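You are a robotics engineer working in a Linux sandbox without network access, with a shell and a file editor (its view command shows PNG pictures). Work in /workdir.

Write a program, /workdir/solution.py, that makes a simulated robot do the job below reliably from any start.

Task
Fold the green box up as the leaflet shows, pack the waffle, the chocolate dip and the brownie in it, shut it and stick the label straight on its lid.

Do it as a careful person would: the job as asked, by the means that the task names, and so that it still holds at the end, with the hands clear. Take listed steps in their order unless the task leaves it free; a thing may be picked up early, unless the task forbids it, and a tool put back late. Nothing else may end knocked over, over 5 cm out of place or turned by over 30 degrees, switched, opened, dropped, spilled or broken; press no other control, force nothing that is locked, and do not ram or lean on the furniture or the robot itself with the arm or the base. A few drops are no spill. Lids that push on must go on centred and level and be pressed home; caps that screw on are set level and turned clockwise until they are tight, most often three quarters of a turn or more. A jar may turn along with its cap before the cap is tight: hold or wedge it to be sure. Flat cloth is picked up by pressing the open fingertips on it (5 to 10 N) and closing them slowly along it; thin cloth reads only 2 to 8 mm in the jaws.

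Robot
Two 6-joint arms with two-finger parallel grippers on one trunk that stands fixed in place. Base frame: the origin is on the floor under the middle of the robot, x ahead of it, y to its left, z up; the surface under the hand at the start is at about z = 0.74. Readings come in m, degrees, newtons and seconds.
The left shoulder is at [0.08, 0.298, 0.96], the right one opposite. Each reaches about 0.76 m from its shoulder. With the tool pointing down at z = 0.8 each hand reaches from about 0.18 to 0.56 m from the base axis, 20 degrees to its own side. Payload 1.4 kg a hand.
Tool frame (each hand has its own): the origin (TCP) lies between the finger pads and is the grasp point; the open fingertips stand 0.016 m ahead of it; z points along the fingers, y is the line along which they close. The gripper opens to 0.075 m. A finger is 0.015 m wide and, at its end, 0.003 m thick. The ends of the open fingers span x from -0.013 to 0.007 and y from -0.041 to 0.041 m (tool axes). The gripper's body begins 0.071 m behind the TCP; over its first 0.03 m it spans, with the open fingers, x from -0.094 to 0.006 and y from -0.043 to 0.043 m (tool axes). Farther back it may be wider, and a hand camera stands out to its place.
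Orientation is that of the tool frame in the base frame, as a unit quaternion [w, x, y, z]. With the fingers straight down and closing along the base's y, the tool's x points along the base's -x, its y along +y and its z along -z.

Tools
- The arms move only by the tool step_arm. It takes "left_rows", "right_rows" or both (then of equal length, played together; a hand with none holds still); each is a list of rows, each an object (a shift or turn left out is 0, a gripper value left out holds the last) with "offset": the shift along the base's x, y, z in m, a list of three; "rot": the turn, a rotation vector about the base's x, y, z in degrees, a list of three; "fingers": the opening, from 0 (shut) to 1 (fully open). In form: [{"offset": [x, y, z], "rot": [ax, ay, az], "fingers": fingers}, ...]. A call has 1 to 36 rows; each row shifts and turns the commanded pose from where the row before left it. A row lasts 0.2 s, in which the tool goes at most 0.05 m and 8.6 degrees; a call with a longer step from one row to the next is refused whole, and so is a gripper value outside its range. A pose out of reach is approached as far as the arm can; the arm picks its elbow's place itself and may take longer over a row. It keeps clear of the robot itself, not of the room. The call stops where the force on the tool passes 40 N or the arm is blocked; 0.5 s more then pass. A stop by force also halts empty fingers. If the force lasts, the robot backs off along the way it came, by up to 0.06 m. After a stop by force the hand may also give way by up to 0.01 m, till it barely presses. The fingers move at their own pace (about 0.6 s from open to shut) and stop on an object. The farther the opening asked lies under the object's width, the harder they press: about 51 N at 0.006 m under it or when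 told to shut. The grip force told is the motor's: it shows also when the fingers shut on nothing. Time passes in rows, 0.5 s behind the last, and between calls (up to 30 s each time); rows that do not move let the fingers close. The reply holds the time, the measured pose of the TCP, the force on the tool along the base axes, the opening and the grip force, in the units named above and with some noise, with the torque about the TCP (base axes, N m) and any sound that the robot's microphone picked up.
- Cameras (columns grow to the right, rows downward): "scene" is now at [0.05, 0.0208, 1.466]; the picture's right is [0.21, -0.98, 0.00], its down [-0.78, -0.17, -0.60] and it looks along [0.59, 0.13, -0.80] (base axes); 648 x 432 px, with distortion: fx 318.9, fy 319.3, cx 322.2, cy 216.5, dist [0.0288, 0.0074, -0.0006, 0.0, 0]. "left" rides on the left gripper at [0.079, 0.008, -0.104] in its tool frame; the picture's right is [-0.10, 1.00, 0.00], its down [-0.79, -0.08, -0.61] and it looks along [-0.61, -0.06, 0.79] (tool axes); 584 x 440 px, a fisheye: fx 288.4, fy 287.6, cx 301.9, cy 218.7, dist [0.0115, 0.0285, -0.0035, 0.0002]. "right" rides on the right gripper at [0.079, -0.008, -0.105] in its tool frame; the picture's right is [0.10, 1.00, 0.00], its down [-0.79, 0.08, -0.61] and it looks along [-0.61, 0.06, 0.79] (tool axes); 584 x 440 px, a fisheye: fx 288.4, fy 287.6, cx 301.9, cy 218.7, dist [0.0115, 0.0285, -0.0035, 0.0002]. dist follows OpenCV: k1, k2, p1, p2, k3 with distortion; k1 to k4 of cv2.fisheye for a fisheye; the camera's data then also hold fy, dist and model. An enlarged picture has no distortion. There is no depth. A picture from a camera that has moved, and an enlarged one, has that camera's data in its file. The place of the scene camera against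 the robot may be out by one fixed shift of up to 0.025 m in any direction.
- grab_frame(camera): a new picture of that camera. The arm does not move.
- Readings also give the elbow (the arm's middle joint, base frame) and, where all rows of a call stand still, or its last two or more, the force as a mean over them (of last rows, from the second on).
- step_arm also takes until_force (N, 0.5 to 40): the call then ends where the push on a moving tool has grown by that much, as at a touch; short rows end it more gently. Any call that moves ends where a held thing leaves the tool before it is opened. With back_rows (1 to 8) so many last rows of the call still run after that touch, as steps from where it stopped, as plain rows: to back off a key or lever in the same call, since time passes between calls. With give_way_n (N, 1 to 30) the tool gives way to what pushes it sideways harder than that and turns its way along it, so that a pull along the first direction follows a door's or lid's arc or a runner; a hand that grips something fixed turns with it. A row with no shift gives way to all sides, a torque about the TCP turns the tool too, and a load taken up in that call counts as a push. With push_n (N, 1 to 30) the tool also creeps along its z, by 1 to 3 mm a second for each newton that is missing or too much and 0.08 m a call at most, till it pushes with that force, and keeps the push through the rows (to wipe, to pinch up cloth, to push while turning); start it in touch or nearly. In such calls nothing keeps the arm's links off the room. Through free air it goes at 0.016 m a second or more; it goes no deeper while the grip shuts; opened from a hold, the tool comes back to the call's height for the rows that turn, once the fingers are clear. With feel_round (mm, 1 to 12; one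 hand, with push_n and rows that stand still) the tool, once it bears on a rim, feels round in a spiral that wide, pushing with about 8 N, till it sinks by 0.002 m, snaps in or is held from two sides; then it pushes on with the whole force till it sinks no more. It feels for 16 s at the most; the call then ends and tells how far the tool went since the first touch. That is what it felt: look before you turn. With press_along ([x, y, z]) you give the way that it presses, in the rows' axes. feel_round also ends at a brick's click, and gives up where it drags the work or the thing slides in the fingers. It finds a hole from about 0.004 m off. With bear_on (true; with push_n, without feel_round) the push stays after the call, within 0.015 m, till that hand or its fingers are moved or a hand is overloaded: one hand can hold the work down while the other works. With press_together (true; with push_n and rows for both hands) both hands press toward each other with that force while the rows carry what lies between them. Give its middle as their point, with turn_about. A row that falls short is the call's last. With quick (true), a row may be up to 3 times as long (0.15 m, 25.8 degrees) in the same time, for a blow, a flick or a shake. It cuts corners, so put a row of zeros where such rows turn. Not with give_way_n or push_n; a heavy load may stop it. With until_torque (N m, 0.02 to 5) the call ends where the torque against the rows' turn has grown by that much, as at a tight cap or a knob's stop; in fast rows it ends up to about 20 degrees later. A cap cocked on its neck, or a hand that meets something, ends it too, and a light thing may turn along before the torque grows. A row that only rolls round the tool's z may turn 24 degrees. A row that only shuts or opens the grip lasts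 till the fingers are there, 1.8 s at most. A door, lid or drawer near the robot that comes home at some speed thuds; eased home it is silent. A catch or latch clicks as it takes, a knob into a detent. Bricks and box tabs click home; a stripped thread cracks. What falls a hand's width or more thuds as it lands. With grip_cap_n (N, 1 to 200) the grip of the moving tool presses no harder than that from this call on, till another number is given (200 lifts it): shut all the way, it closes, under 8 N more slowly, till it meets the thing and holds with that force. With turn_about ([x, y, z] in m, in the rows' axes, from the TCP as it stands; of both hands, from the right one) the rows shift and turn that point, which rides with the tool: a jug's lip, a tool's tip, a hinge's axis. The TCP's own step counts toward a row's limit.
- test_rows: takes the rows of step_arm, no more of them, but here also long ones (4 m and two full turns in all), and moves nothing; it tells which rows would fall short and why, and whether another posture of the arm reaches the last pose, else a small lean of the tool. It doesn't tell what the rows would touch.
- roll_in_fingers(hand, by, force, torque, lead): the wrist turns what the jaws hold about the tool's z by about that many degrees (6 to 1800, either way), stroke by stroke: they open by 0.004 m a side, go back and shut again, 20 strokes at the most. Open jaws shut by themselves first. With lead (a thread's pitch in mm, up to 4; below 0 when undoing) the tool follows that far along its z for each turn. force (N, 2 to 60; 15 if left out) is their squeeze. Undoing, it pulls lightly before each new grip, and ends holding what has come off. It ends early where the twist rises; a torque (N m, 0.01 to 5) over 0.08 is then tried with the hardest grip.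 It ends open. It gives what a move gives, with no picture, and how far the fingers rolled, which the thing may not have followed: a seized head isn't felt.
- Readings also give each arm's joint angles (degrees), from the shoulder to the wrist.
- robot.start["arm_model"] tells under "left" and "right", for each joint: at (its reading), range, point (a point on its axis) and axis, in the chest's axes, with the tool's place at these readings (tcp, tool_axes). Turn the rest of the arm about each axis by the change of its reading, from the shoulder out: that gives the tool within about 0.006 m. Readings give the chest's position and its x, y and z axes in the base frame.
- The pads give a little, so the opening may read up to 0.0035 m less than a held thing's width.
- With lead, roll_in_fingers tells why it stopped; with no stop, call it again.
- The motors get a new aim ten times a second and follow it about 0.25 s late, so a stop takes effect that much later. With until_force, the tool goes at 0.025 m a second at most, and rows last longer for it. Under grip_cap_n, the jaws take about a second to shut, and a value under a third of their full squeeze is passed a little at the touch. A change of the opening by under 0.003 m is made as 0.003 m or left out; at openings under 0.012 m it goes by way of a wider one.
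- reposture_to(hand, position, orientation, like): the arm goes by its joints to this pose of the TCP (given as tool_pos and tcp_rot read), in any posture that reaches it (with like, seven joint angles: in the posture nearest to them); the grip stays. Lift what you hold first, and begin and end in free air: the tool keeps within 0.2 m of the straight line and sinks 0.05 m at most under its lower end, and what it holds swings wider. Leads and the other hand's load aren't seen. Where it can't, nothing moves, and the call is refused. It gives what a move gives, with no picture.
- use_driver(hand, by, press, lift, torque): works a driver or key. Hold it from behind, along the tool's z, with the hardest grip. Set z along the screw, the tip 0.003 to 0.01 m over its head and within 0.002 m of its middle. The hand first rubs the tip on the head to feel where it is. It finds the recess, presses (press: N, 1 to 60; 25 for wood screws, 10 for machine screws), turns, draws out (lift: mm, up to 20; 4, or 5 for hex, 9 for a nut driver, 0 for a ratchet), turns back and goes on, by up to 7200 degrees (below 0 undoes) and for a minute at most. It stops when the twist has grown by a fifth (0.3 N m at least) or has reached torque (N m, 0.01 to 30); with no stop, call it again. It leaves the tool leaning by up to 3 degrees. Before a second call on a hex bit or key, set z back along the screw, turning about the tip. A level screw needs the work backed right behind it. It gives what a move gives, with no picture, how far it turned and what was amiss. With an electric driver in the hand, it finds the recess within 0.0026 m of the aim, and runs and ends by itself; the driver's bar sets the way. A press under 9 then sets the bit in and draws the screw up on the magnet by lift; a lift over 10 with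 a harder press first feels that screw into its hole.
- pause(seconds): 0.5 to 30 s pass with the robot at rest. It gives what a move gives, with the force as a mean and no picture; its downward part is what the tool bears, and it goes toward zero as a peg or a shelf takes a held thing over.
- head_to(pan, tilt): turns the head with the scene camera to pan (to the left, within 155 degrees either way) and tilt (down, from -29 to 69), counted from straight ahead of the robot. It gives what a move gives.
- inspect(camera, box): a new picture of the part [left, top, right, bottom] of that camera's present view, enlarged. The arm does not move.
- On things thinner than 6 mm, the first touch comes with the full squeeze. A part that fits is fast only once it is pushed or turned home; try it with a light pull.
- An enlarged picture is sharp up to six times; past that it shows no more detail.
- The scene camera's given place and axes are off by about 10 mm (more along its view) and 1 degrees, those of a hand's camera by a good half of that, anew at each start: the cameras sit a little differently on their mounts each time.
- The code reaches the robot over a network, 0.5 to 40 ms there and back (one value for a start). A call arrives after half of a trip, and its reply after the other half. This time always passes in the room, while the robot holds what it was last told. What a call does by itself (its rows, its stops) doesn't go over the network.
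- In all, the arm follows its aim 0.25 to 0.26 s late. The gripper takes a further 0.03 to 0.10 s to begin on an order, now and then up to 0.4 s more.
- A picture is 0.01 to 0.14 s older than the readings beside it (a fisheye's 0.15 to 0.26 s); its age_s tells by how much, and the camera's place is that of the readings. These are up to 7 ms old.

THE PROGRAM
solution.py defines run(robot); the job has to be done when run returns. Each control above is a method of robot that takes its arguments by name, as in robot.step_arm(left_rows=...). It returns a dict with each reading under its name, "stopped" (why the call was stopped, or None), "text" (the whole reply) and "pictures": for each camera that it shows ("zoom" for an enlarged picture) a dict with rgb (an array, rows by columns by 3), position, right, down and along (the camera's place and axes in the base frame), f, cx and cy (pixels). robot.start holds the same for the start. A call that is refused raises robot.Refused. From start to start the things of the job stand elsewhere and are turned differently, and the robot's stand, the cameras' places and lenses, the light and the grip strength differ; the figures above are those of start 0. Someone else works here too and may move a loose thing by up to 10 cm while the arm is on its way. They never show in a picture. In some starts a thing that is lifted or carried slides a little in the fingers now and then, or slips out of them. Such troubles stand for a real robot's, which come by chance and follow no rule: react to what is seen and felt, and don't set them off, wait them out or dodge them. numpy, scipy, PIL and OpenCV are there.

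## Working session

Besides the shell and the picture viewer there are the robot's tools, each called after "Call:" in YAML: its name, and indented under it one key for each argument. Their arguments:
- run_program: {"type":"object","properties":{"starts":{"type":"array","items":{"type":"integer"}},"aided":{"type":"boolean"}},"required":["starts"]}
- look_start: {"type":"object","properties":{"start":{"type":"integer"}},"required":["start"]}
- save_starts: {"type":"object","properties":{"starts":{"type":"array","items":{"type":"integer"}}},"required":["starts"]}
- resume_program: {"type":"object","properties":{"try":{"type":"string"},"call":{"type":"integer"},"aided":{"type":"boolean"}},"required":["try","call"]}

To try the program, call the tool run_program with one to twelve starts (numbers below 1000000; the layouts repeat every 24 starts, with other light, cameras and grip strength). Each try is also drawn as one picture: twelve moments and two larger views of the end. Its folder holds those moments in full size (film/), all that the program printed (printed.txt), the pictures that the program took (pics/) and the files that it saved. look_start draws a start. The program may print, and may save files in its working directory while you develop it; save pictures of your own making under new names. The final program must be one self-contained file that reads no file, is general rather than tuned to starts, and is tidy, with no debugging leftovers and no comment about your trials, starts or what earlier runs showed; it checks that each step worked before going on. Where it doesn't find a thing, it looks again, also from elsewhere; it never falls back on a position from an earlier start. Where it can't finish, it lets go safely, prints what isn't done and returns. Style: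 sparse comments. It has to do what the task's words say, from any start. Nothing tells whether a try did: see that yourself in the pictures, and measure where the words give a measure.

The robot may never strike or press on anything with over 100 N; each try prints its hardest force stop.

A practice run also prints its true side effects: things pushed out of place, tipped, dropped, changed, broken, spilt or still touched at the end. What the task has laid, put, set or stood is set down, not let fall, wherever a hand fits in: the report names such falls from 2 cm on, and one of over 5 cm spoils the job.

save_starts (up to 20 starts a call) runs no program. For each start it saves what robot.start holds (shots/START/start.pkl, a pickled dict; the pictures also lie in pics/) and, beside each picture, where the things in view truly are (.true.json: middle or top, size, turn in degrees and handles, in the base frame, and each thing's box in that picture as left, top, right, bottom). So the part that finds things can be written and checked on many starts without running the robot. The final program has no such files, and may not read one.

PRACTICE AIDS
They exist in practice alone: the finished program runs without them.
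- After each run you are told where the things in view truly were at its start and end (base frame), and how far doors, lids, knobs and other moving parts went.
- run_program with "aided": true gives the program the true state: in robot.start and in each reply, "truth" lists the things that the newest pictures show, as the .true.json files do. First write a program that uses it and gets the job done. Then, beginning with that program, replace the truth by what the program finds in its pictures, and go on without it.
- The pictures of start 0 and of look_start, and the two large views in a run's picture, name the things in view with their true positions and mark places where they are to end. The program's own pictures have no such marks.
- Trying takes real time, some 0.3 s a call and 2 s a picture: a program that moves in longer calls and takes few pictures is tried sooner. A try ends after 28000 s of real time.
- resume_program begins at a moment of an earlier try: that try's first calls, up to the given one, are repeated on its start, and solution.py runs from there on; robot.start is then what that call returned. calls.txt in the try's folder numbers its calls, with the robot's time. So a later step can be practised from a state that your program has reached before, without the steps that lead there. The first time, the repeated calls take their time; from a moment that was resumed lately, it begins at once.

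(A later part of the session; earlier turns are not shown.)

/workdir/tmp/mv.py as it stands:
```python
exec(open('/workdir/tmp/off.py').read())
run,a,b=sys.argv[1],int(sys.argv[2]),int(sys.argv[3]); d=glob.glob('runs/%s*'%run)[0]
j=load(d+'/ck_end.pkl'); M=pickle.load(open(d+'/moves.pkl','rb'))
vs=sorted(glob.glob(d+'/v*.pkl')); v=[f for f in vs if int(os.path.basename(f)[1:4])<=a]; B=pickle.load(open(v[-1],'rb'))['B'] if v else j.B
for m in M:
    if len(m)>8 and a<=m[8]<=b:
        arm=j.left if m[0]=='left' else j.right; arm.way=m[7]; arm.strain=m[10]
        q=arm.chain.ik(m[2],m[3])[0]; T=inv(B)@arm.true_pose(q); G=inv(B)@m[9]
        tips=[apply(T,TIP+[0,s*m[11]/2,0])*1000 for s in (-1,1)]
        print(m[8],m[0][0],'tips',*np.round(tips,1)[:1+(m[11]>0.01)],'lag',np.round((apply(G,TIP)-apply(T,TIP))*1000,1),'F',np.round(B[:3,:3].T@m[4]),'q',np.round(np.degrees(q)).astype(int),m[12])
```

```bash
cd /workdir && cat src/56_food.py src/57_layout.py; sed -n '/== arrange/,/== fold_left/p' runs/089_start160/log.txt | cut -c1-220 | head -60
```

```text
# ---------------------------------------------------------------- food

GENTLE = 3.5


def grasp(turn, lean, along=0):
    """The hand in a thing's frame: jaws across its width at turn 0, leaning toward the camera's side."""
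    low = 3 + 7 * abs(np.sin(np.radians(lean)))
    return pose(R=rz(turn)) @ tool(mm(along + (9 - low) * tan(lean), 0, low), (tan(lean), 0, -1), (-1, 0, 0))


def span(name, G):
    return FOOD[name][int(abs(G[1, 1]) > 0.7)]


class Packer(Slider):
    def can_take(self, name, F, G):
        """Whether the left hand can go to this grasp, clear of the box and with its open fingers clear of the other food."""
        fingers = apply(F @ G, grid((-0.02, 0, 0.008), (-0.043, -0.035, 0.035, 0.043)) + TIP)
        if any(distance(P, FOOD[other], fingers).min() < 0.003 for other, P in self.food.items() if other != name):
            return False
        q, ease = self.left.comfort(self.as_reached(name, F) @ G)
        return ease > 2 and min(self.left.room(q, box).min() for box in (self.obstacles(), self.open_box)) > 0.004

    def packing(self, name, F):
        """A grasp for this food at F, and the hand's pose in the box frame that sets it down; None if there is none.

        The hand has to lean toward the box's front, so that its wrist stays off the upright lid."""
        if name == "waffle":
            tilted = pose(mm(-10, 27, 0)) @ hinge(mm(0, -28, 0), (1, 0, 0), np.radians(18))
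            choices = [(grasp(turn, lean), tilted @ grasp(0, lean)) for lean in (12, 20, 4) for turn in (0, 180)]
        elif name == "brownie":
            choices = [(grasp(turn, lean), pose(mm(-36, -16, 0), rz(90)) @ grasp(0, lean)) for lean in (17, 21) for turn in (90, 270)]
        else:
            tilted = pose(mm(44, -19, 0)) @ hinge(mm(-22, 0, 0), (0, -1, 0), np.radians(7)) @ pose(R=rz(90))
            ahead = np.degrees(np.arctan2(F[1, 3] - 0.3, F[0, 3] - 0.06)) - yaw_of(F)
            choices = [(grasp(ahead + turn, lean), tilted @ grasp(0, lean)) for lean in (17, 21) for turn in (0, -30, 30, -60, 60, -90, 90)]
        return next(((G, T) for G, T in choices if self.can_take(name, F, G)), None)

    def grasps(self, name):
        """Any grasps that serve to move this food on the table, the best first."""
        turns = range(0, 360, 20) if name == "chocolate dip" else (0, 180, 90, 270) if name == "brownie" else (0, 180)
        leans = (0, 14, -14, 28, -28, 38, -38, 46)
        for along in (0, -20, 20, -40, 40) if name == "waffle" else (0,):
            yield from (G for lean in leans for turn in turns for G in [grasp(turn, lean, along)] if self.can_take(name, self.food[name], G))

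    def free_places(self, name, taken):
        """Places on the table for this food that are clear of the points `taken`, the nearest first."""
        now, size = self.food[name], FOOD[name]
        others = [apply(F, patch(FOOD[other] + 0.02)) for other, F in self.food.items() if other != name]
        taken = np.concatenate([taken] + others)
        places = [pose([x, y, TABLE], rz(yaw_of(now) + turn)) for turn in range(-90, 91, 30)
                  for x in np.arange(self.table_front + 0.04, 0.6, 0.02) for y in np.arange(0.15, 0.56, 0.02)]
        for F in sorted(places, key=lambda F: gap(F, now) @ np.array([1, 0.001]) + 0.5 * abs(F[0, 3] - 0.42)):
            x, y, _ = apply(F, patch(size, 1)).T
            if x.min() > self.table_front + 0.015 and y.max() < self.table_left - 0.025 and distance(F, size, taken).min() > 0.016:
                yield F

    def has_food(self):
        return self.left.width > 0.025

    def take_up(self, name, G):
        """Looks again from just above, then grips; False if the food isn't in the jaws."""
        arm = self.left
        self.approach(arm, raised(self.as_reached(name, self.food[name]) @ G, 0.04), 1.0, tolerance=None)
        F = self.look_closely(name)
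        if F is None or arm.comfort(F @ G)[1] < -4:
            return False
        T = F @ G
        self.go({arm: raised(T, 0.026)}, tolerance=0.002)
        self.go({arm: [raised(T, 0.004)]}, step=0.005, tolerance=0.0015)
        if arm.lag[2] < -0.005:
            return False
        self.go({arm: [raised(T, -0.005)] * 2}, step=0.003)
        T = raised(T, np.clip(0.003 - 0.005 - arm.lag[2], -0.002, 0.006))
        self.go({arm: T}, step=0.003, tolerance=0.0025)
        self.grip(arm, 0.0, grip_cap_n=GENTLE)
        self.trace("gripped " + name, arm)
        if self.has_food() and arm.width < span(name, G) + 0.006:
            arm.cargo = apply(inv(G), patch(FOOD[name] - 0.016, 0.02) + mm(0, 0, 9))
            self.go({arm: raised(arm.goal, 0.03)}, step=0.01)
            return True
        self.grip(arm, 1.0)
        return False

    def carry(self, path, clear):
        """Carries the food over to the first of these poses of the hand, and slowly through the others."""
        arm = self.left
        self.play({arm: self.transit(arm, lifted(arm.goal, clear), lifted(path[0], clear))})
        self.settle([arm], 0.002)
        for T in path:
            if not self.has_food() or np.linalg.norm(arm.lag) > 0.015:
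                raise Stopped("the food has slipped out or met something")
            self.go({arm: T}, step=0.012 if T is path[0] else 0.005, tolerance=0.002)

    def set_down(self, name, G, path, clear, opening):
        """Lets the food go at the end of this path; if it can't get there, where it was taken from."""
        arm = self.left
        try:
            self.carry(path, clear)
        except Trouble:
            if self.has_food():
                T = self.as_reached(name, self.food[name]) @ G
                self.carry([raised(T, 0.02), T], clear)
            raise
        finally:
            arm.cargo = arm.cargo[:0]
        self.trace("set down", arm)
        self.grip(arm, min(1.0, (arm.width + opening) / OPEN))

    def move_aside(self, name, taken):
        """Moves food to a free place, if possible one from which it can be packed."""
        grasps = list(islice(self.grasps(name), 6))
        if not grasps:
            return self.pull_in(name, taken)
        places = list(islice(((F, G) for F in self.free_places(name, taken) for G in islice((G for G in grasps if self.can_take(name, F, G)), 1)), 150))
        if not places:
            raise Trouble("there is no free place for the %s" % name)
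        F, G = next((found for errors in ((0.018, -0.012), (0,)) for found in places
                     if all(self.packing(name, shifted(found[0], [dx, 0, 0])) for dx in errors)), places[0])
        if self.take_up(name, G):
            seen, found = self.misses[name]
            T = shifted(F @ G, (found - seen)[:3, 3] * max(0, 1 - gap(F, seen)[0] / 0.2))
            self.set_down(name, G, [raised(T, 0.02), T], 0.04, OPEN)
            self.food[name] = F
        self.go({self.left: raised(self.left.goal, 0.05)}, step=0.012)

    def pull_in(self, name, taken):
        """Draws food that is too far off for a grasp toward the robot, with a fingertip lightly on its top."""
        arm, size = self.left, FOOD[name]
        shoulder = np.r_[arm.chain.points[0, :2], TABLE + size[2]]

        def touch(F):
            spots = apply(F, patch(np.maximum(size - [0.045, 0.036, 0], 0.002), 1) + [0, 0, size[2]])
            spot = min(spots, key=lambda p: np.linalg.norm(p - shoulder))
            out = unit(spot - shoulder)
            poses = [tool(spot, out * tan(lean) - [0, 0, 1], -out) @ pose(mm(-6, 0, 0)) for lean in range(20, 55, 2)]
            return next((T for T in poses if arm.comfort(T)[1] > 2), poses[-1]), spot

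        T, spot = touch(self.as_reached(name, self.food[name]))
        way = np.array([0.5, max(spot[1], self.place[1, 3] + 0.27), spot[2]]) - spot
        lane = np.concatenate([apply(shifted(self.food[name], k * way), patch(size + 0.03)) for k in np.linspace(0, 1.2, 9)])
        for other, F in self.food.items():
            if other != name and distance(F, FOOD[other], lane).min() < 0 and next(self.grasps(other), None) is not None:
                return self.move_aside(other, np.r_[taken, lane])
        self.approach(arm, raised(T, 0.03), 0.0, clear=0.06, tolerance=None)
        F = self.look_closely(name)
        if F is not None:
            T, _ = touch(F)
            self.go({arm: raised(T, 0.008)}, step=0.008, tolerance=0.002)
            self.go({arm: T}, step=0.003, loads={arm: [0, 0, -2]})
            self.trace("touch", arm)
            self.go({arm: shifted(T, 0.1 * way)}, step=0.006, loads={arm: 1.5 * unit(way) - [0, 0, 2]})
            self.go({arm: shifted(T, way)}, step=0.01)
            self.trace("pulled", arm)
        self.go({arm: raised(arm.T, 0.05)}, step=0.012, loads={arm: np.zeros(3)})

    def pack(self, name):
        """Lowers the food in front of its place, then pushes it back, which leaves room for the tuck flap."""
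        arm = self.left
        G, T = self.packing(name, self.food[name])
        if not self.take_up(name, G):
            return
        T = self.B @ T
        if name == "waffle":
            self.set_down(name, G, [shifted(T, self.force(0, v, z) / 1000) for v, z in ((-20, 80), (-5, 22), (0, 0))], 0.095, 0.008)
            self.play({arm: [shifted(T, self.force(0, -0.002, 0.004))] * 2})
            self.grip(arm, (FOOD[name][1] - 0.006) / OPEN, grip_cap_n=GENTLE)
            self.trace("pushed", arm)
            self.grip(arm, (FOOD[name][1] + 0.004) / OPEN)
        else:
            path = [shifted(T, self.force(0, v, z) / 1000) for v, z in ((-3, 75), (-11, 26), (-10, 4), (0, 1))]
            self.set_down(name, G, path, 0.095, span(name, G) + 0.008 - arm.width)
        self.packed.add(name)
        self.go({arm: [shifted(arm.goal, -0.02 * T[:3, 2]), raised(shifted(arm.goal, -0.04 * T[:3, 2]), 0.06)]}, step=0.012)
# ---------------------------------------------------------------- making room

BLANK = np.r_[EDGE_POINT[EDGE_OPEN][::2], grid(np.arange(-0.2, 0.21, 0.04), (-0.03, 0.01, 0.04)),
              grid(np.arange(-0.12, 0.13, 0.04), np.arange(-0.1, 0.23, 0.04))]


def elbow_room(side, wide):
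    """Where the fingers work beside the flat blank, in the box frame."""
    return np.r_[grid(side * np.arange(0.24, 0.245 + wide + 0.005, 0.005), np.arange(-0.015, 0.095, 0.015)),
                 grid(side * np.arange(0.15, 0.165 + wide, 0.01), np.arange(-0.15, 0.18, 0.02))]


class Arranger(Packer):
    def choose_place(self):
        """Where the box is folded, packed and shut: lid away from the robot, and far enough from the feeder."""
        x = max(0.422, self.table_front + 0.07)
        for y in np.arange(0.05, 0.22, 0.005):
            self.place = pose([x, y, TABLE + CARD], rz(-90))
            if (self.to_feeder(apply(self.place, elbow_room(1, 0.048))).min() > 0
                    and self.to_feeder(apply(self.place, BLANK)).min() > 0.02):
                break
        y = max(0.02, apply(self.feeder, patch(FEEDER, 1))[:, 1].max() + 0.16)
        places = [pose([max(0.438, x) + dx, y, TABLE + CARD], rz(-90)) for dx in (0, 0.015, -0.012, 0.03)]
        self.last_place = next((B for B in places if self.label_plans(B)), places[0])
        self.packing_place = pose([min(self.last_place[0, 3] + 0.035, 0.485), y + 0.01, TABLE + CARD], rz(-66 + 110 * (y - 0.02)))
        self.open_box = cKDTree(box_points(self.packing_place, UPRIGHT))
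        note("places", *(np.round(B[:2, 3] * 1000) for B in (self.place, self.packing_place, self.last_place)))

    def slide_route(self):
        """Poses that take the blank to its place: to a spot with room, round, and on."""
        start, goal = (np.r_[apply(T, HUB)[:2], yaw_of(T)] for T in (self.B, self.place))
        turn = wrap(goal[2] - start[2])
        now = apply(self.B, BLANK)
        room = min(0.02, self.to_feeder(now).min() - 0.002)
        farthest = max(now[:, 0].max(), apply(self.place, BLANK)[:, 0].max()) + 0.012
        best = np.inf, None
        for by in (turn, turn - 360 * np.sign(turn))[:1 + (abs(turn) > 100)]:
            end = np.r_[goal[:2], start[2] + by]
            routes = [[start, end]] + [[start, (x, y, start[2] + early * by), (x, y, end[2]), end] for early in (0, 0.3)
                                       for x in goal[0] + np.array([-0.03, 0, 0.03]) for y in np.arange(-0.04, 0.22, 0.025)]
            for route in routes:
                stops = [pose([x, y, TABLE + CARD], rz(yaw)) @ pose(-HUB) for a, b in zip(route, route[1:])
                         for x, y, yaw in np.linspace(a, b, int(np.linalg.norm(np.subtract(b, a) * [50, 50, 0.15])) + 2)[1:]]
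                swept = np.array([apply(T, BLANK) for T in stops])
                cost = (len(stops) + 4000 * max(0, room - self.to_feeder(swept).min())
                        + 3000 * max(0, swept[..., 0].max() - farthest) + 100 * swept[..., 1].max())
                if cost < best[0]:
                    best = cost, stops
        return best[1]

    def needed(self, route):
        return np.concatenate([apply(T, BLANK) for T in route]
                              + [apply(self.place, elbow_room(-1, 0.022)), apply(self.packing_place, patch(mm(260, 200), 0.03))])

    def arrange(self):
        """Slides the blank to its place, with the food out of its way and where it can be picked up later."""
        self.tried, moves = np.zeros(len(SPOTS)), dict.fromkeys(FOOD, 0)
        for _ in range(30):
            if len(self.food) < len(FOOD):
                self.survey()
                continue
            route = self.slide_route()
            taken = self.needed(route)
            blocking = [name for name, F in self.food.items() if distance(F, FOOD[name], taken).min() < 0.005]
            d, a = gap(self.B, self.place)
            placed = d < 0.009 and a < 3
            if placed and not blocking:
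                blocking = [name for name, F in self.food.items() if not self.packing(name, F) and moves[name] < 3]
            if blocking:
                name = max(blocking, key=lambda name: self.food[name][1, 3])
                moves[name] += 1
                self.trying(self.move_aside, name, np.r_[taken, apply(self.B, BLANK)])
                self.park([self.left])
                self.survey()
            elif not placed:
                turned = np.cumsum([gap(A, B)[1] for A, B in zip([self.B] + route, route)])
                stage = [T for T, by in zip(route, turned) if by <= turned[-1] / (turned[-1] // 62 + 1) + 3]
                self.trying(self.drag, self.drag_paths(stage))
                self.park()
                self.B = find_blank(self.scene())
                self.survey()
            else:
                return
        raise Trouble("the flat box can't be brought to a place for folding" if len(self.food) == len(FOOD) else "some food was not found")
[45] == arrange cpu 11
[48] aim left [ 0.5 -0.3 -2.2] 0.48
[50] close waffle 0.71 [ 1.  8. -6.] 3.1
[60] gripped waffle w[569, 349, 749],-28,t0 c[375, 432, 748],8,t0 b[316, 316, 748],173,t0 l[313, -264, 815],-103,t0 l tip [-237.9 -228.5    3.2] err [-1.6  1.4  2.2] F [-5.  1.  0.] g4.3 w47
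[68] set down w[559, 372, 750],-31,t1 c[375, 432, 748],8,t0 b[316, 316, 748],173,t0 l[313, -264, 815],-103,t0 l tip [-239.9 -253.6    4.2] err [-0.4  0.7  1.2] F [-1.  0.  1.] g3.3 w47
[72] look  [487, 35] -149   1562/27 
[73] survey w[561, 369],149 e6/1 c[378, 429],-2 e4/0 b[321, 315],-6 e3/-0 l[322, -262],-104 e3/1 packed
[77] dragged [21.  9.] box [0.471, 0.043, 0.742] -146 tilt 0 |  
[78] dragged [25. 15.] box [0.47, 0.054, 0.742] -147 tilt 0 |  
[79] dragged [36. 17.] box [0.495, 0.044, 0.742] -142 tilt 0 |  
[80] STOPPED stopped in row 3 (left hand): the force on the tool passed its limit at 40 N (the readings are from after the stop); the commanded pose is now the measured one
[80] trying stopped in row 3 (left hand): the force on the tool passed its limit at 40 N (the readings are from after the stop); the commanded pose is now the measured one
[89] aim left [-2.1  5.2 -1.7] 1.04
[91] aim right [-6.7 -0.8 -2.1] 0.96
[93] look  [512, 42] -139   1557/27 
[94] survey w[561, 369],149 e6/1 c[378, 429],-2 e4/0 b[321, 315],-6 e3/-0 l[322, -262],-104 e3/1 packed
[98] dragged [19.  9.] box [0.492, 0.044, 0.742] -132 tilt 0 |  
[99] dragged [33.  3.] box [0.489, 0.023, 0.742] -128 tilt 0 |  
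[100] STOPPED stopped in row 3 (left hand): the force on the tool passed its limit at 40 N (the readings are from after the stop); the commanded pose is now the measured one
[100] trying stopped in row 3 (left hand): the force on the tool passed its limit at 40 N (the readings are from after the stop); the commanded pose is now the measured one
[109] aim left [-1.7  2.6 -2.7] 1.3
[111] aim right [-2.3  1.5 -3.2] 0.37
[113] look  [498, 17] -127   1607/26 
[114] survey w[561, 369],148 e5/1 c[378, 429],-2 e4/0 b[321, 315],-6 e3/-0 l[322, -262],-104 e3/1 packed
[118] dragged [16.  3.] box [0.477, 0.025, 0.742] -121 tilt 0 |  
[119] dragged [27.  7.] box [0.48, 0.022, 0.742] -118 tilt 0 |  
[120] dragged [43. 14.] box [0.482, 0.022, 0.742] -119 tilt 0 |  
[124] look  [487, 23] -118   1663/27 
[125] survey w[561, 369],148 e5/1 c[378, 429],-2 e4/0 b[321, 315],-6 e3/-0 l[322, -262],-104 e3/1 packed
[129] dragged [18.  4.] box [0.467, 0.032, 0.741] -113 tilt 0 |  
[130] dragged [15.  4.] box [0.445, 0.042, 0.742] -107 tilt 0 |  
[131] dragged [6. 4.] box [0.437, 0.05, 0.742] -103 tilt 0 |  
[132] dragged [5. 4.] box [0.437, 0.051, 0.742] -103 tilt 0 |  
[133] dragged [3. 3.] box [0.437, 0.051, 0.742] -103 tilt 0 |  
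[134] dragged [3. 3.] box [0.437, 0.051, 0.742] -103 tilt 0 |  
[138] look  [443, 52] -102   1872/29 
[139] survey w[561, 369],149 e5/1 c[378, 429],-2 e4/0 b[321, 315],-6 e3/-0 l[322, -262],-104 e3/1 packed
[143] dragged [12.  3.] box [0.425, 0.064, 0.742] -94 tilt 0 |  
[144] dragged [3. 3.] box [0.422, 0.067, 0.742] -92 tilt 0 |  
[145] dragged [3. 3.] box [0.422, 0.067, 0.742] -92 tilt 0 |  
[149] look  [428, 68] -92   2135/20 
[150] survey w[561, 369],149 e5/1 c[378, 430],-2 e4/0 b[321, 315],-6 e3/-0 l[322, -262],-104 e3/1 packed
[154] dragged [12.  3.] box [0.422, 0.067, 0.742] -92 tilt 0 |  
[155] dragged [1. 1.] box [0.418, 0.072, 0.741] -91 tilt 0 |  
[159] look  [423, 73] -90   2125/12 
[160] survey w[561, 369],149 e5/1 c[378, 430],-2 e4/0 b[321, 315],-6 e3/-0 l[322, -262],-104 e3/1 packed
[160] CKPT arrange call 160
[160] == fold_left cpu 29
```

```bash
cd /workdir && python3 tmp/mv.py 089_start160 74 81 | cut -c1-200; python3 tmp/mv.py 089_start160 95 101 | cut -c1-200; echo; sed -n '/^\[24[0-9]\]/,/^\[26[0-9]\]/p' runs/089_start123/log.txt | cut -c1-220; python3 tmp/mv.py 089_start123 246 253 | cut -c1-200; grep -c dragged runs/089_start*/log.txt | cut -c15- | tr '\n' ' '
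```

```text
74 l tips [ -81.3 -122.7   21. ] lag [-6.7  5.7  4. ] F [ 0. -1.  1.] q [ 9 53 74 47 76 11]  oF1
74 r tips [186.7  44.3  22.3] lag [-11.7   1.7   2.7] F [-0.  1.  1.] q [ 24  41 100  42  74  23]  oF1
75 l tips [ -87.5 -117.9    3.3] lag [-0.5  0.9 -3.3] F [1. 0. 3.] q [ 9 55 76 42 76 11]  oF2
75 r tips [177.5  46.    0.1] lag [-2.5  0.  -0.1] F [-1. -0.  2.] q [ 24  44 100  37  73  23]  oF3
76 l tips [ -87.1 -120.8   -2.7] lag [-0.9  3.8  2.7] F [-2.  1. 13.] q [ 9 55 76 41 76 10]  oF17
76 r tips [177.5  45.7   0.4] lag [-2.5  0.3 -0.4] F [ 0.  0. 17.] q [ 24  44 100  37  74  23]  oF13
77 l tips [ -67.5 -164.8   -3.1] lag [ 14.4 -15.2   3.1] F [-4.  8.  7.] q [ 6 44 99 26 75  7]  oF16
77 r tips [176.7  41.4   1. ] lag [ 0.1 -8.9 -1. ] F [ 2.  7. 14.] q [24 45 99 38 74 24]  oF11
78 l tips [ -35.7 -219.7   -3.2] lag [ 36.9 -11.    3.2] F [-7.  3.  6.] q [  3  36 113  23  76   3]  oF11
78 r tips [174.3  26.7   0.3] lag [-7.6  6.2 -0.3] F [ 1.  1. 11.] q [ 26  44 100  36  74  26]  oF10
79 l tips [  11.2 -221.9   -3.8] lag [62.2 -0.8  3.8] F [-12.  -4.  15.] q [ 10  34 118  25  82   7]  oF14
79 r tips [148.4  72.8  -0.7] lag [-17.3  16.1   0.7] F [ 4. -5. 12.] q [20 46 97 34 74 22]  oF20
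80 l tips [  23.  -205.9   -2.2] lag [113.4  21.2   2.2] F [-1.  0.  0.] q [ 13  34 116  26  82  10]  oF4
80 r tips [132.6  89.6   0.9] lag [-52.4  43.6  -0.9] F [-3.  2.  2.] q [19 48 92 36 74 21]  oF1
81 l tips [  22.1 -205.3   -2.9] lag [1.2 0.6 0.1] F [-0.  1. -1.] q [ 13  34 116  26  83  10]  oF4
95 l tips [ -85.7 -119.9   22.7] lag [-2.3  2.9  2.3] F [-1.  1.  1.] q [ 8 52 75 46 75 10]  oF1
95 r tips [183.9 -48.2  19.8] lag [-8.9  2.2  5.2] F [-0.  1.  1.] q [31 45 93 44 73 30]  oF1
96 l tips [ -88.6 -116.     1.3] lag [ 0.6 -1.  -1.3] F [-0.  0.  2.] q [ 8 55 76 42 75 10]  oF1
96 r tips [176.7 -47.5   0.4] lag [-1.7  1.5 -0.4] F [-0.  1.  1.] q [31 47 93 39 73 31]  oF2
97 l tips [ -87.5 -118.5   -2.7] lag [-0.5  1.5  2.7] F [-2. -0. 14.] q [ 8 55 77 41 76 10]  oF16
97 r tips [176.4 -46.8   0.3] lag [-1.4  0.8 -0.3] F [ 1. -1. 15.] q [31 48 93 39 74 30]  oF15
98 l tips [ -51.6 -162.1   -3.3] lag [17.  -7.6  3.3] F [-6.  6.  9.] q [  9  41 103  24  77  11]  oF13
98 r tips [192.2 -33.9  -0. ] lag [6.8 6.6 0. ] F [-6. -4. 11.] q [28 46 98 37 72 27]  oF12
99 l tips [  -7.6 -191.6   -3.6] lag [ 42.7 -21.1   3.6] F [-7.  3.  8.] q [ 12  37 112  24  78  10]  oF12
99 r tips [208.7  -6.3  -0.2] lag [2.9 6.7 0.2] F [-3. -4. 10.] q [ 24  44 101  36  73  23]  oF11
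100 l tips [  10.2 -194.9   -1.6] lag [ 94.9 -44.8   1.6] F [ 1. -1.  1.] q [ 13  34 116  22  78  12]  oF4
100 r tips [209.3  -0.5   1.3] lag [-8.2 23.3 -1.3] F [-0.  2.  4.] q [ 23  44 101  36  73  22]  oF2
101 l tips [  11.8 -196.6   -2.2] lag [-0.5  2.1  0. ] F [ 2. -1.  0.] q [ 13  34 116  22  78  11]  oF5

[244] look fearL [420, 43] -90  F=15 feL=9 beL=98  1695/62 
[244] CKPT wall20 call 244
[252] STOPPED stopped in row 6 (right hand): the force on the tool passed its limit at 40 N (the readings are from after the stop); the commanded pose is now the measured one
[253] trying stopped in row 6 (right hand): the force on the tool passed its limit at 40 N (the readings are from after the stop); the commanded pose is now the measured one
[259] aim left [-3.6  1.3  1.9] 0.46
[260] look front,fearL,fearR [421, 44] -90  F=68/68 feL=12 beL=98/95 feR=94/0!  1369/288 
246 l tips [ -47.8 -148.1    3.3] lag [5.8 3.3 2.7] F [0. 1. 1.] q [ 57  20 141  -1  99 -40]  oF19
247 l tips [ -43.5 -145.     5.1] lag [1.5 0.2 0.9] F [-2. -0.  1.] q [ 57  20 141  -1  99 -40]  oF20
248 l tips [ -43.7 -128.     4.9] lag [1.6 4.2 1.1] F [-0. -3.  3.] q [ 56  22 141  -5 103 -42]  oF19
249 l tips [ -44.7 -115.8   27.3] lag [ 2.6 10.   3.7] F [-0. -4. -1.] q [ 53  18 137   2 101 -44] F=38 oF19
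250 l tips [-44.7 -80.   53.4] lag [ 2.7 -4.3 -4.4] F [-1. -4. -3.] q [ 49  16 132   6 102 -48] F=77 oF19
251 l tips [-43.8 -52.7  56.8] lag [ 1.7 -4.1 -3. ] F [-3. -6.  1.] q [ 46  19 128   6 100 -51] F=103 oF22
252 l tips [-40.9 -33.1  50.6] lag [-1.2  2.6 -6.3] F [1. 0. 0.] q [ 44  22 125   6  99 -54] F=123 feL=1 beR=1 tL=1 oF1
253 r tips [28.1 22.9  0.6] lag [-1.7 -5.2 -0.6] F [ 0.  3. 19.] q [28 57 77 31 66 34]  oF1
110/log.txt:22 111/log.txt:8 117/log.txt:9 123/log.txt:13 126/log.txt:21 144/log.txt:8 145/log.txt:9 146/log.txt:9 148/log.txt:10 149/log.txt:7 151/log.txt:4 160/log.txt:19 
```

```bash
cd /workdir && cat src/60_fold.py
```

```text
# ---------------------------------------------------------------- folding

class Folder(Arranger):
    """Moves that fold the box. Places are in mm in the box frame; s is -1 on the left and 1 on the right."""

    def at(self, tip, along, camera=(0, -1, 0), finger=None, width=OPEN):
        """Tool pose; with `finger` (a direction), the tip of the finger on that side goes to `tip`."""
        T = tool(mm(*tip), along, camera)
        if finger is not None:
            T = T @ pose([0, -width / 2 * np.sign(T[:3, 1] @ finger), 0])
        return self.B @ T

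    def on_panel(self, name, angles, tip, along, camera):
        return panel_poses(self.B, angles)[name] @ tool(mm(*tip), along, camera)

    def spot(self, name, point, **angles):
        """A point of a panel, in the box frame, with some creases at other angles than they are now."""
        return apply(panel_poses(np.eye(4), {**self.angles, **angles})[name], mm(*point)) * 1000

    def turning(self, T, point, axis, torque):
        """The force at the fingertips that puts this torque on a crease."""
        axis = self.force(*axis)
        lever = apply(T, TIP) - apply(self.B, mm(*point))
        lever -= axis * (lever @ axis)
        return torque * np.cross(axis, lever) / (lever @ lever)

    def hold(self, arm, spot=None, along=None):
        """Keeps a fingertip pressed on the box's floor, anew if the box has moved under it."""
        if spot is None:
            spot, along = ((30, 20, 0), (-0.55, 0, -1)) if arm is self.right else ((-16, 14, 0), (0.4, 0.6, -1))

        def press(arm):
            T = self.at(spot, along)
            self.approach(arm, raised(T, 0.012), 0.0, tolerance=0.003)
            self.go({arm: T}, step=0.004)
            self.bear({arm: [0, 0, -17]})
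            self.bear({arm: [0, 0, -17 + np.clip(arm.force[2] - 24, 0, 4)]}, 1)

        for _ in range(4):
            if arm.load[2] < -12 and np.linalg.norm((apply(inv(self.B) @ arm.T, TIP) - mm(*spot))[:2]) < 0.012:
                return
            if arm.load.any():
                self.let_go(arm, 0.03)
            self.put_back()
            self.trying(press, arm)
            self.look()
        raise Trouble("the box can't be held down")

    def put_back(self):
        """Slides the half-folded box back to its place: by its front wall, or with two fingertips while that is low."""
        for _ in range(3):
            d, a = gap(self.B, self.place)
            if d < 0.018 and a < 9:
                return
            self.park()
            if self.angles["front"] > 60:
                self.trying(self.tow, self.right)
            else:
                self.trying(self.drag, self.drag_paths([self.place]))
            self.park()
            self.look()

    def tow(self, arm):
        self.approach(arm, self.on_panel("front", self.angles, (arm.side * 35, -104, -0.8), (-arm.side * 0.2, 1, 0), (arm.side, 0, 0)), 0.5)
        self.grip(arm, 0.0, grip_cap_n=35)
        self.turn_box(arm, self.place)
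        self.release(arm, 0.03)

    def turn_box(self, arm, goal):
        """Slides the box to `goal` by the wall that this hand holds."""
        held = inv(self.B) @ arm.T
        self.play({arm: [arm.T] * 2}, loads={arm: [0, 0, -3]})
        self.go({arm: [B @ held for B in line(self.B, goal, 0.012, 5)]}, tolerance=0.003)
        self.B = arm.T @ inv(held)

    def let_go(self, arm, up=0.11):
        self.bear({arm: np.zeros(3)}, 3)
        self.go({arm: raised(arm.goal, up)})

    def edge_stroke(self, arm, crease, v, edge, stages):
        """Catches a side flap's edge with one pad and takes it through stages of (places, inward force).

        Places are counted outward and up from the crease. At first only friction lifts the edge."""
        s, holder, (x, z) = arm.side, self.other(arm), edge
        hold, harder = holder.load.copy(), self.attempt % 3
        least = np.clip(np.degrees((self.to_feeder(apply(self.B, mm(s * 242, v, 0))) - 0.048) / OPEN), 1, 6 - 5 * (self.attempt % 4 == 3))

        def pad(x, z):
            return arm.eased(self.at((s * (crease + x), v, z), (-s * tan(np.interp(x, [110, 135], [7, least])), 0, -1),
                                     finger=(s, 0, 0)), self.B[:3, 0])

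        def push(points, newtons, step, down=0):
            inward = self.force(-s * newtons, 0, 0)
            self.go({arm: [pad(*p) for p in points]}, step=step,
                    loads={arm: inward - [0, 0, down], holder: hold - 0.45 * inward})

        if z < 16:
            down = 3.5 + 0.7 * harder
            self.approach(arm, pad(x + 10, 5), 1.0, tolerance=0.005)
            if arm.lag[2] < -0.008:
                raise Stopped("a finger has landed on something")
            push([(x + 9, -2), (x + 6, -3)], 0, 0.003, down)
            push([(x + 2, -3), (x - 2, -3)], 7, 0.003, down)
            push([(x - 3, -3), (x - 4, -3)], 9.5 + harder, 0.003, down - 0.5)
            push([(x - 2, max(7, z)), polar(15, np.hypot(x, z) - 2)], 7 + harder, 0.003)
        else:
            self.approach(arm, pad(x + 14, max(3, z - 22)), 1.0, tolerance=0.005)
            push([(x - 4, max(3, z - 22))], 3, 0.004)
        for points, newtons in stages:
            points = [p for p in points if p[0] < x - 3]
            if points:
                push(points, newtons if z < 16 else min(newtons, 3), 0.006 if newtons else 0.009)
        return pad

    def crease_back_ear(self, arm):
        pad = self.edge_stroke(arm, 100, 84, polar(self.angles["bear" + "LR"[arm.side > 0]], 56.3), (
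            ([polar(a, 52) for a in (20, 28, 36)], 6), ([(34, 31), (26, 31)], 3.5), ([polar(a, 40) for a in (62, 75)], 0.5),
            ([polar(a, 42) for a in range(85, 176, 10)], 0)))
        self.bear({arm: [0, 0, -6]}, 7)
        self.trace("flat", arm)
        self.go({arm: [pad(*polar(a, r)) for a, r in ((160, 44), (130, 46), (100, 50), (80, 60), (80, 90))]},
                step=0.015, loads={arm: np.zeros(3)})

    def lift_front_ear(self, arm):
        pad = self.edge_stroke(arm, 100, -90, polar(self.angles["fear" + "LR"[arm.side > 0]], 56.3), (
            ([polar(a, 52) for a in (20, 24, 28)], 2.8), ([polar(a, 45) for a in (34, 47)], 0), ([polar(47, 45)], 0)))
        self.go({arm: [pad(62, 25), pad(66, 60)]}, step=0.012)

    def lift_front_wall(self, arm):
        """Takes the raised ear as a handle, bends the front wall up by it and lays the ear flat again."""
        s, name = arm.side, "fear" + "LR"[arm.side > 0]

        def leaning(wall, lean):
            return self.on_panel(name, {"front": wall, name: 55}, (s * 126, -92, -0.8), (-s, tan(lean), 0), (0, -1, 0))

        lean = max((12, 15, 18, 21), key=lambda lean: min(arm.comfort(leaning(wall, lean))[1] for wall in (0, 56)))
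        T = leaning(0, lean)
        lower = apply(inv(self.B), apply(T, TIP) - 0.015 * T[:3, 1] * np.sign(T[2, 1])) * 1000

        def under(x, z):
            return shifted(T, self.force(s * (100 + x) - lower[0], 0, z - lower[2]) / 1000)

        self.approach(arm, under(68, 5), 0.4, tolerance=0.003)
        self.go({arm: [under(50, 5), under(40, 8), T]}, step=0.006)
        self.grip(arm, 0.0)
        self.go({arm: [leaning(a, lean) for a in (10, 20, 30, 40, 50, 56, 45, 35, 25)]}, turn=4)
        self.grip(arm, 0.4)
        self.go({arm: arm.goal @ pose([0, 0, -0.045])})

    def flatten_front_ear(self, arm):
        s, name = arm.side, "fear" + "LR"[arm.side > 0]
        wall = self.angles["front"] - 4

        def tip(w):
            p = apply(panel_poses(np.eye(4), {"front": wall, name: w})[name], mm(s * 146, -100, 1)) * 1000
            return self.at(p, (-s * 0.25, 0, -1))

        self.approach(arm, tip(45), 0.0, tolerance=None)
        self.go({arm: [tip(w) for w in (30, 15, 0, -8, -8, 15, 45)]}, step=0.005)

    def overbend_front_wall(self, arm):
        s = arm.side

        def tip(x, z, lean):
            return self.at((s * 42, -61.6 - x, z), (-s * 0.2, tan(lean), -1), (s, 0, 0))

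        def arc(angles, radius, lean, torque):
            path = [tip(*polar(a, radius), lean) for a in angles]
            self.go({arm: path}, step=0.005 if angles[0] > 100 else 0.008, loads={arm: self.turning(path[-1], (0, -61.6, 0), (-1, 0, 0), torque)})

        first = self.angles["front"]
        x, z = polar(first, 67.7)
        self.approach(arm, tip(x + 18, max(6, z - 22), 19), 0.0, tolerance=0.004)
        self.go({arm: tip(x - 3, max(6, z - 22), 24)}, step=0.006)
        for angles in ((20, 35), (50, 65), (80, 95), (110, 125)):
            if angles[0] > first - 5:
                arc(angles, 54, 24, 0.3 if angles[0] > 1.6 * first else 0.08)
        arc((135, 145), 56, 15, 0.4)
        for torque in (0.9, 1.15, 1.35, 1.5):
            arc((163,), 56, 15, torque)
            if np.linalg.norm(arm.force) > 30:
                break
        self.bear({arm: arm.load}, 12)
        self.trace("flat", arm)
        self.go({arm: [tip(*polar(a, 54), 15) for a in (155, 140)]}, step=0.01, loads={arm: np.zeros(3)})
        self.go({arm: [tip(*polar(a, 54), 15) for a in (120, 100, 85)] + [tip(25, 60, 10), tip(25, 100, 10)]}, step=0.015)

    def crease_front_ear(self, arm):
        """Sweeps the upright ear round with a fingertip, low down so that the wall isn't pushed over."""
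        s, wall = arm.side, min(self.angles["front"], 86) - 4

        def tip(w, up=0, off=4):
            (c, n), roll = polar(w, 1), np.interp(w, [10, 90], [70, 50])
            front, out = np.interp(w, [0, 40, 100, 150], [0.6, 0.45, 0, -0.3]), np.interp(w, [0, 60, 120, 170], [0, 0.25, 0.3, 0.2])
            ahead, inward = polar(roll, 1)
            z = 11 + up + max(0, 35 * n * np.cos(np.radians(wall)))
            return self.at((s * (100 + 35 * c + off * n), -61.6 + 35 * n - off * c, z), (-s * out, front, -1),
                           (-s * inward, -ahead, -front * ahead - out * inward))

        first = self.angles["fear" + "LR"[s > 0]] - 8
        self.approach(arm, tip(first, off=15), 0.0, tolerance=0.004)
        for last, newtons in ((30, 1), (90, 1.3), (150, 2.2), (180, 2.5)):
            if last > first:
                c, n = polar(last, newtons)
                self.go({arm: [tip(w) for w in np.linspace(first, last, int(last - first) // 10 + 2)]}, step=0.01,
                        loads={arm: self.force(-s * n, c, 0)})
                first = last
        self.trace("flat", arm)
        self.go({arm: [tip(w, up) for w, up in ((160, 0), (140, 15), (115, 35), (95, 55), (80, 85))]}, step=0.015,
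                loads={arm: np.zeros(3)})

    def side_edge(self, side):
        u, _, z = self.spot("inner" + "LR"[side > 0], (side * 242.5, 0, 0))
        return side * u - 103.3, z

    def lift_side(self, arm):
        pad = self.edge_stroke(arm, 103.3, 0, self.side_edge(arm.side), (
            ([(126, 41), (116, 46)], 4 + self.attempt % 3), ([(100, 52), (86, 59)], 2), ([polar(45, 102), polar(55, 104)], 0.5),
            ([polar(a, r) for a, r in ((65, 108), (75, 112), (87, 116), (99, 118))], 0)))
        self.bear({arm: np.zeros(3)})
        self.trace("up", arm)
        self.go({arm: [pad(*polar(a, r)) for a, r in ((70, 120), (55, 126), (42, 140), (40, 165), (50, 190))]}, step=0.02)

    def raise_back_wall(self, arm):
        """Pinches the back ear's corner and carries it round: the hand turns with it at first, then the ear pivots between the pads."""
        s, name, holder = arm.side, "bear" + "LR"[arm.side > 0], self.other(arm)
        first, ear = self.angles["back"], self.angles[name]

        def pinch(wall, lean):
            """The ear is turned in a little on the way, so that the fingers pass the front ear."""
            square, turned = (panel_poses(self.B, {"back": wall, name: w})[name] for w in (90, np.interp(wall, [45, 80], [min(ear, 95), 110])))
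            T = tool(apply(square, mm(s * 144, 104, -0.8)), self.force(0, tan(lean), -1), self.force(0, -1, 0))
            return turned @ inv(square) @ T @ pose(mm(-1, 0, 8))

        lean = next((lean for lean in range(4, 30, 2) if arm.comfort(pinch(first, lean))[0][2] > np.radians(49)), 30)
        self.approach(arm, raised(pinch(first, lean), 0.03), 0.6, tolerance=0.002)
        self.go({arm: pinch(first, lean)}, step=0.005, tolerance=0.002)
        if np.linalg.norm(arm.lag) > 0.008:
            raise Stopped("the jaws have missed the back ear")
        self.grip(arm, 0.0, grip_cap_n=22)
        hold = min(22.5, -holder.load[2] + 6)
        self.bear({holder: [0, 0, -hold]}, 4)
        rigid, torque, last = first + 40 - lean, 0.65, first
        for wall in [first + 8, rigid] + [wall for wall in (34, 46, 60, 75, 88) if wall > rigid + 7] + [96]:
            path = [pinch(w, np.interp(w, [first, rigid], [lean, 39.5])) for w in np.linspace(last, wall, 4)[1:]]
            pull = self.turning(path[-1], (0, 61.6, 0), (1, 0, 0), torque if wall > rigid else 0.3)
            load = pull + 10 * (wall > rigid) * unit(np.cross(self.force(1, 0, 0), pull))
            self.go({arm: path}, step=0.005, loads={arm: load, holder: [*(-0.5 * load[:2]), -hold if wall < 70 else -15]})
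            self.trace("wall %d %.2f" % (wall, torque), arm)
            torque, last = np.clip(torque + 8 * (wall > rigid) * arm.lag @ unit(pull), 0.45, 1.1), wall
        self.grip(arm, 0.0, grip_cap_n=30)
        self.play({arm: [arm.T] * 3}, loads={arm: [0, 0, -13], holder: np.zeros(3)})

    def trim_back_wall(self, arm):
        """Leaves the held back wall just short of upright: any farther in, the lid's wing would catch the side flap."""
        for k in range(6):
            by = 88 - self.angles["back"] - max(0, self.angles["lid"] + 1)
            if -2 - k < by < 2.5 or by > 35:
                break
            T = hinge(apply(self.B, mm(0, 61.6, 0)), self.B[:3, 0], np.radians(by + (by > 0))) @ arm.T
            if by > 0:
                T = hinge(T[:3, 3], self.B[:3, 0], min(0, np.radians(45) - np.arccos(-T[2, 2]))) @ T
                self.go({arm: [T] * 3}, step=0.003, loads={arm: self.force(0, -min(4.5, 0.5 + 0.35 * by), -14 - min(4, 0.5 * by))})
                self.play({arm: [arm.T] * 3}, loads={arm: [0, 0, -14]})
            else:
                self.go({arm: [T] * 3}, step=0.003, loads={arm: arm.load + self.turning(T, (0, 61.6, 0), (1, 0, 0), max(0.03 * by, -0.12))})
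            self.look("back")
        self.grip(arm, 0.0, grip_cap_n=40)
        turn = np.clip(-arm.side * wrap(yaw_of(arm.goal) - yaw_of(self.B) + 90) - 9, 4, 14)
        self.go({arm: hinge(apply(self.B, mm(arm.side * 100, 61.6, 0)), (0, 0, arm.side), np.radians(turn)) @ arm.goal}, turn=3)

    def right_front_wall(self, arm):
        """Pushes the front wall nearly upright, from outside or inside; any farther in, it would catch the side flaps."""
        way = np.sign(88 - self.angles["front"])

        def tip(wall):
            return self.at((arm.side * 62, -62.4 - 5.5 * way - 47 * tan(90 - wall), 47), (-arm.side * 0.2, tan(11 + 14 * way), -1), (arm.side, 0, 0))

        clear = shifted(tip(self.angles["front"]), self.force(0, -0.016 * way, 0))
        self.approach(arm, clear, 0.0, tolerance=0.003)
        self.go({arm: tip(86.5 + 1.5 * way * self.attempt)}, step=0.004, tolerance=0.001)
        self.trace("righted", arm)
        self.go({arm: [clear, raised(clear, 0.05)]}, step=0.012)

    def roll_side(self, arm):
        """One fingertip pushes the side up and over; the other keeps the outer wall upright while the flap goes in."""
        s, c, holder = arm.side, "LR"[arm.side > 0], self.other(arm)
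        hold, self.clicks = holder.load * [0, 0, 1], 0

        def tip(a, z, lean, width):
            return self.at((s * a, 18, z), (-s * tan(lean), tan(36), -1), finger=(-s, 0, 0), width=width / 1000)

        def about(centre, radius, angle, lean, width):
            return (*np.add(centre, polar(angle, radius)), lean, width)

        held = holder.chain.ik(holder.told, holder.aim)[0]
        least = next((lean for lean in range(-10, 0) if self.apart({arm: arm.comfort(tip(64, 16, lean, 50))[0], holder: held}) > 0.023), 0)
        first, (a, z) = self.angles["outer" + c], self.side_edge(s)
        fresh = first + self.angles["top" + c] + self.angles["inner" + c] < 105
        if fresh:
            now = (a + 103.3 + 15, z - 20, 15, 14) if first < 62 else about((108, 0), 112, 75, 27, 54)
            stages = [([about((108, 0), 112, w, np.interp(w, [45, 80], [15, 30]), np.interp(w, [45, 90], [14, 62]))
                        for w in np.linspace(min(first + 8, 80), 90, 6)], 1.5, 0),
                      ([about((104, 68), 43, w, lean, 62) for w, lean in ((105, 34), (120, 40), (135, 45))], 3, 2)]
        else:
            x, z = polar(first, 68)
            now = (103.3 + max(a + 12, x - 30), max(z - 20, 12) + 49.5, 45, 70)
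            stages = [([about(np.add((103.3, 0), polar(w, 52)), 70, 135, 45, 70) for w in np.linspace(first - 5, 84, 5)], 5, 0)]
        # Pressed near its root, the flap bends at the upper crease, which lets the tabs drop later.
        stages += [([(70, 87, 45, 48)], 8, 3), ([(76, 73, 38, 36)], 7, 8), ([(74, 63, 28, 34), (69, 50, 16, 37)], 6, 7),
                   ([(60, 34, 5, 45), (57, 24, max(-2, least), 49), (64, 16, least, 50)], 3, 3)]
        note("least", least)
        self.approach(arm, tip(*now), now[3] / 1000 / OPEN, clear=0.16, tolerance=None)
        for points, inward, down in stages:
            rows, now = ramp([now] + points, (7, 7, 3, 4)), points[-1]
            push = self.force(-s * inward, 0, -down) * (1 if fresh else 0.4)
            self.play({arm: [tip(*row) for row in rows]}, [row[3] / 1000 / OPEN for row in rows],
                      {arm: push, holder: hold - push * [0.5, 0.5, 0]}, grip_cap_n=200)
            self.trace("roll", arm)
            if arm.lag[2] < -0.022 or np.linalg.norm(arm.lag) > 0.025:
                raise Stopped("the side doesn't roll in")
        self.bear({arm: [0, 0, -2], holder: hold}, 2)
        self.grip(arm, 0.0, grip_cap_n=35)
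        self.trace("shut", arm)
        for _ in range(2):
            if 0.017 < arm.width < 0.036:
                # The tabs are caught on the floor: squeeze again, lower down.
                self.grip(arm, (arm.width + 0.008) / OPEN, grip_cap_n=200)
                self.go({arm: [tip(64, 10, least, 50)] * 3}, step=0.004, loads={arm: [0, 0, -9]})
                self.bear({arm: np.zeros(3)}, 2)
                self.grip(arm, 0.0)
                self.trace("again", arm)
        if not 0.006 < arm.width < 0.026:
            raise Stopped("the side wall is not between the jaws")
        self.grip(arm, 0.0, grip_cap_n=10)
        self.go({arm: tip(75, 22, 0, 50)}, step=0.004, turn=3, loads={arm: np.zeros(3)})
        self.bear({arm: [0, 0, -13]})
        self.trace("down %s" % self.clicks, arm)
        self.press_ridge(arm)

    def press_ridge(self, arm):
        """Leans the jaws along the double wall till the palm presses its ridge and the tabs go home."""
        def astride(z):
            return self.at((arm.side * 100, 30, z), (0, tan(45), -1))

        self.grip(arm, 0.0, grip_cap_n=5)
        self.go({arm: astride(17)}, step=0.006, turn=3, loads={arm: np.zeros(3)})
        self.trace("leaned %s" % self.clicks, arm)
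        arm.contact = PALM
        for newtons in (12, 19, 25, 30):
            self.go({arm: [astride(10)] * 3}, step=0.003, loads={arm: [0, 0, -newtons]})
            self.trace("palm %s" % self.clicks, arm)
            if arm.force[2] > 30:
                break
        load = arm.load
        for _ in range(3):
            if self.clicks >= 2:
                break
            # The tabs stand beside their slots: squeeze them over, and let go of them under the palm's push.
            self.go({arm: [astride(19)] * 2}, step=0.003, loads={arm: np.zeros(3)})
            self.grip(arm, 0.0, grip_cap_n=45)
            self.trace("again", arm)
            self.go({arm: [astride(10)] * 3}, step=0.003, loads={arm: 0.7 * load})
            self.grip(arm, (arm.width + 0.0035) / OPEN)
            self.bear({arm: load}, 3)
            self.trace("palm %s" % self.clicks, arm)
```

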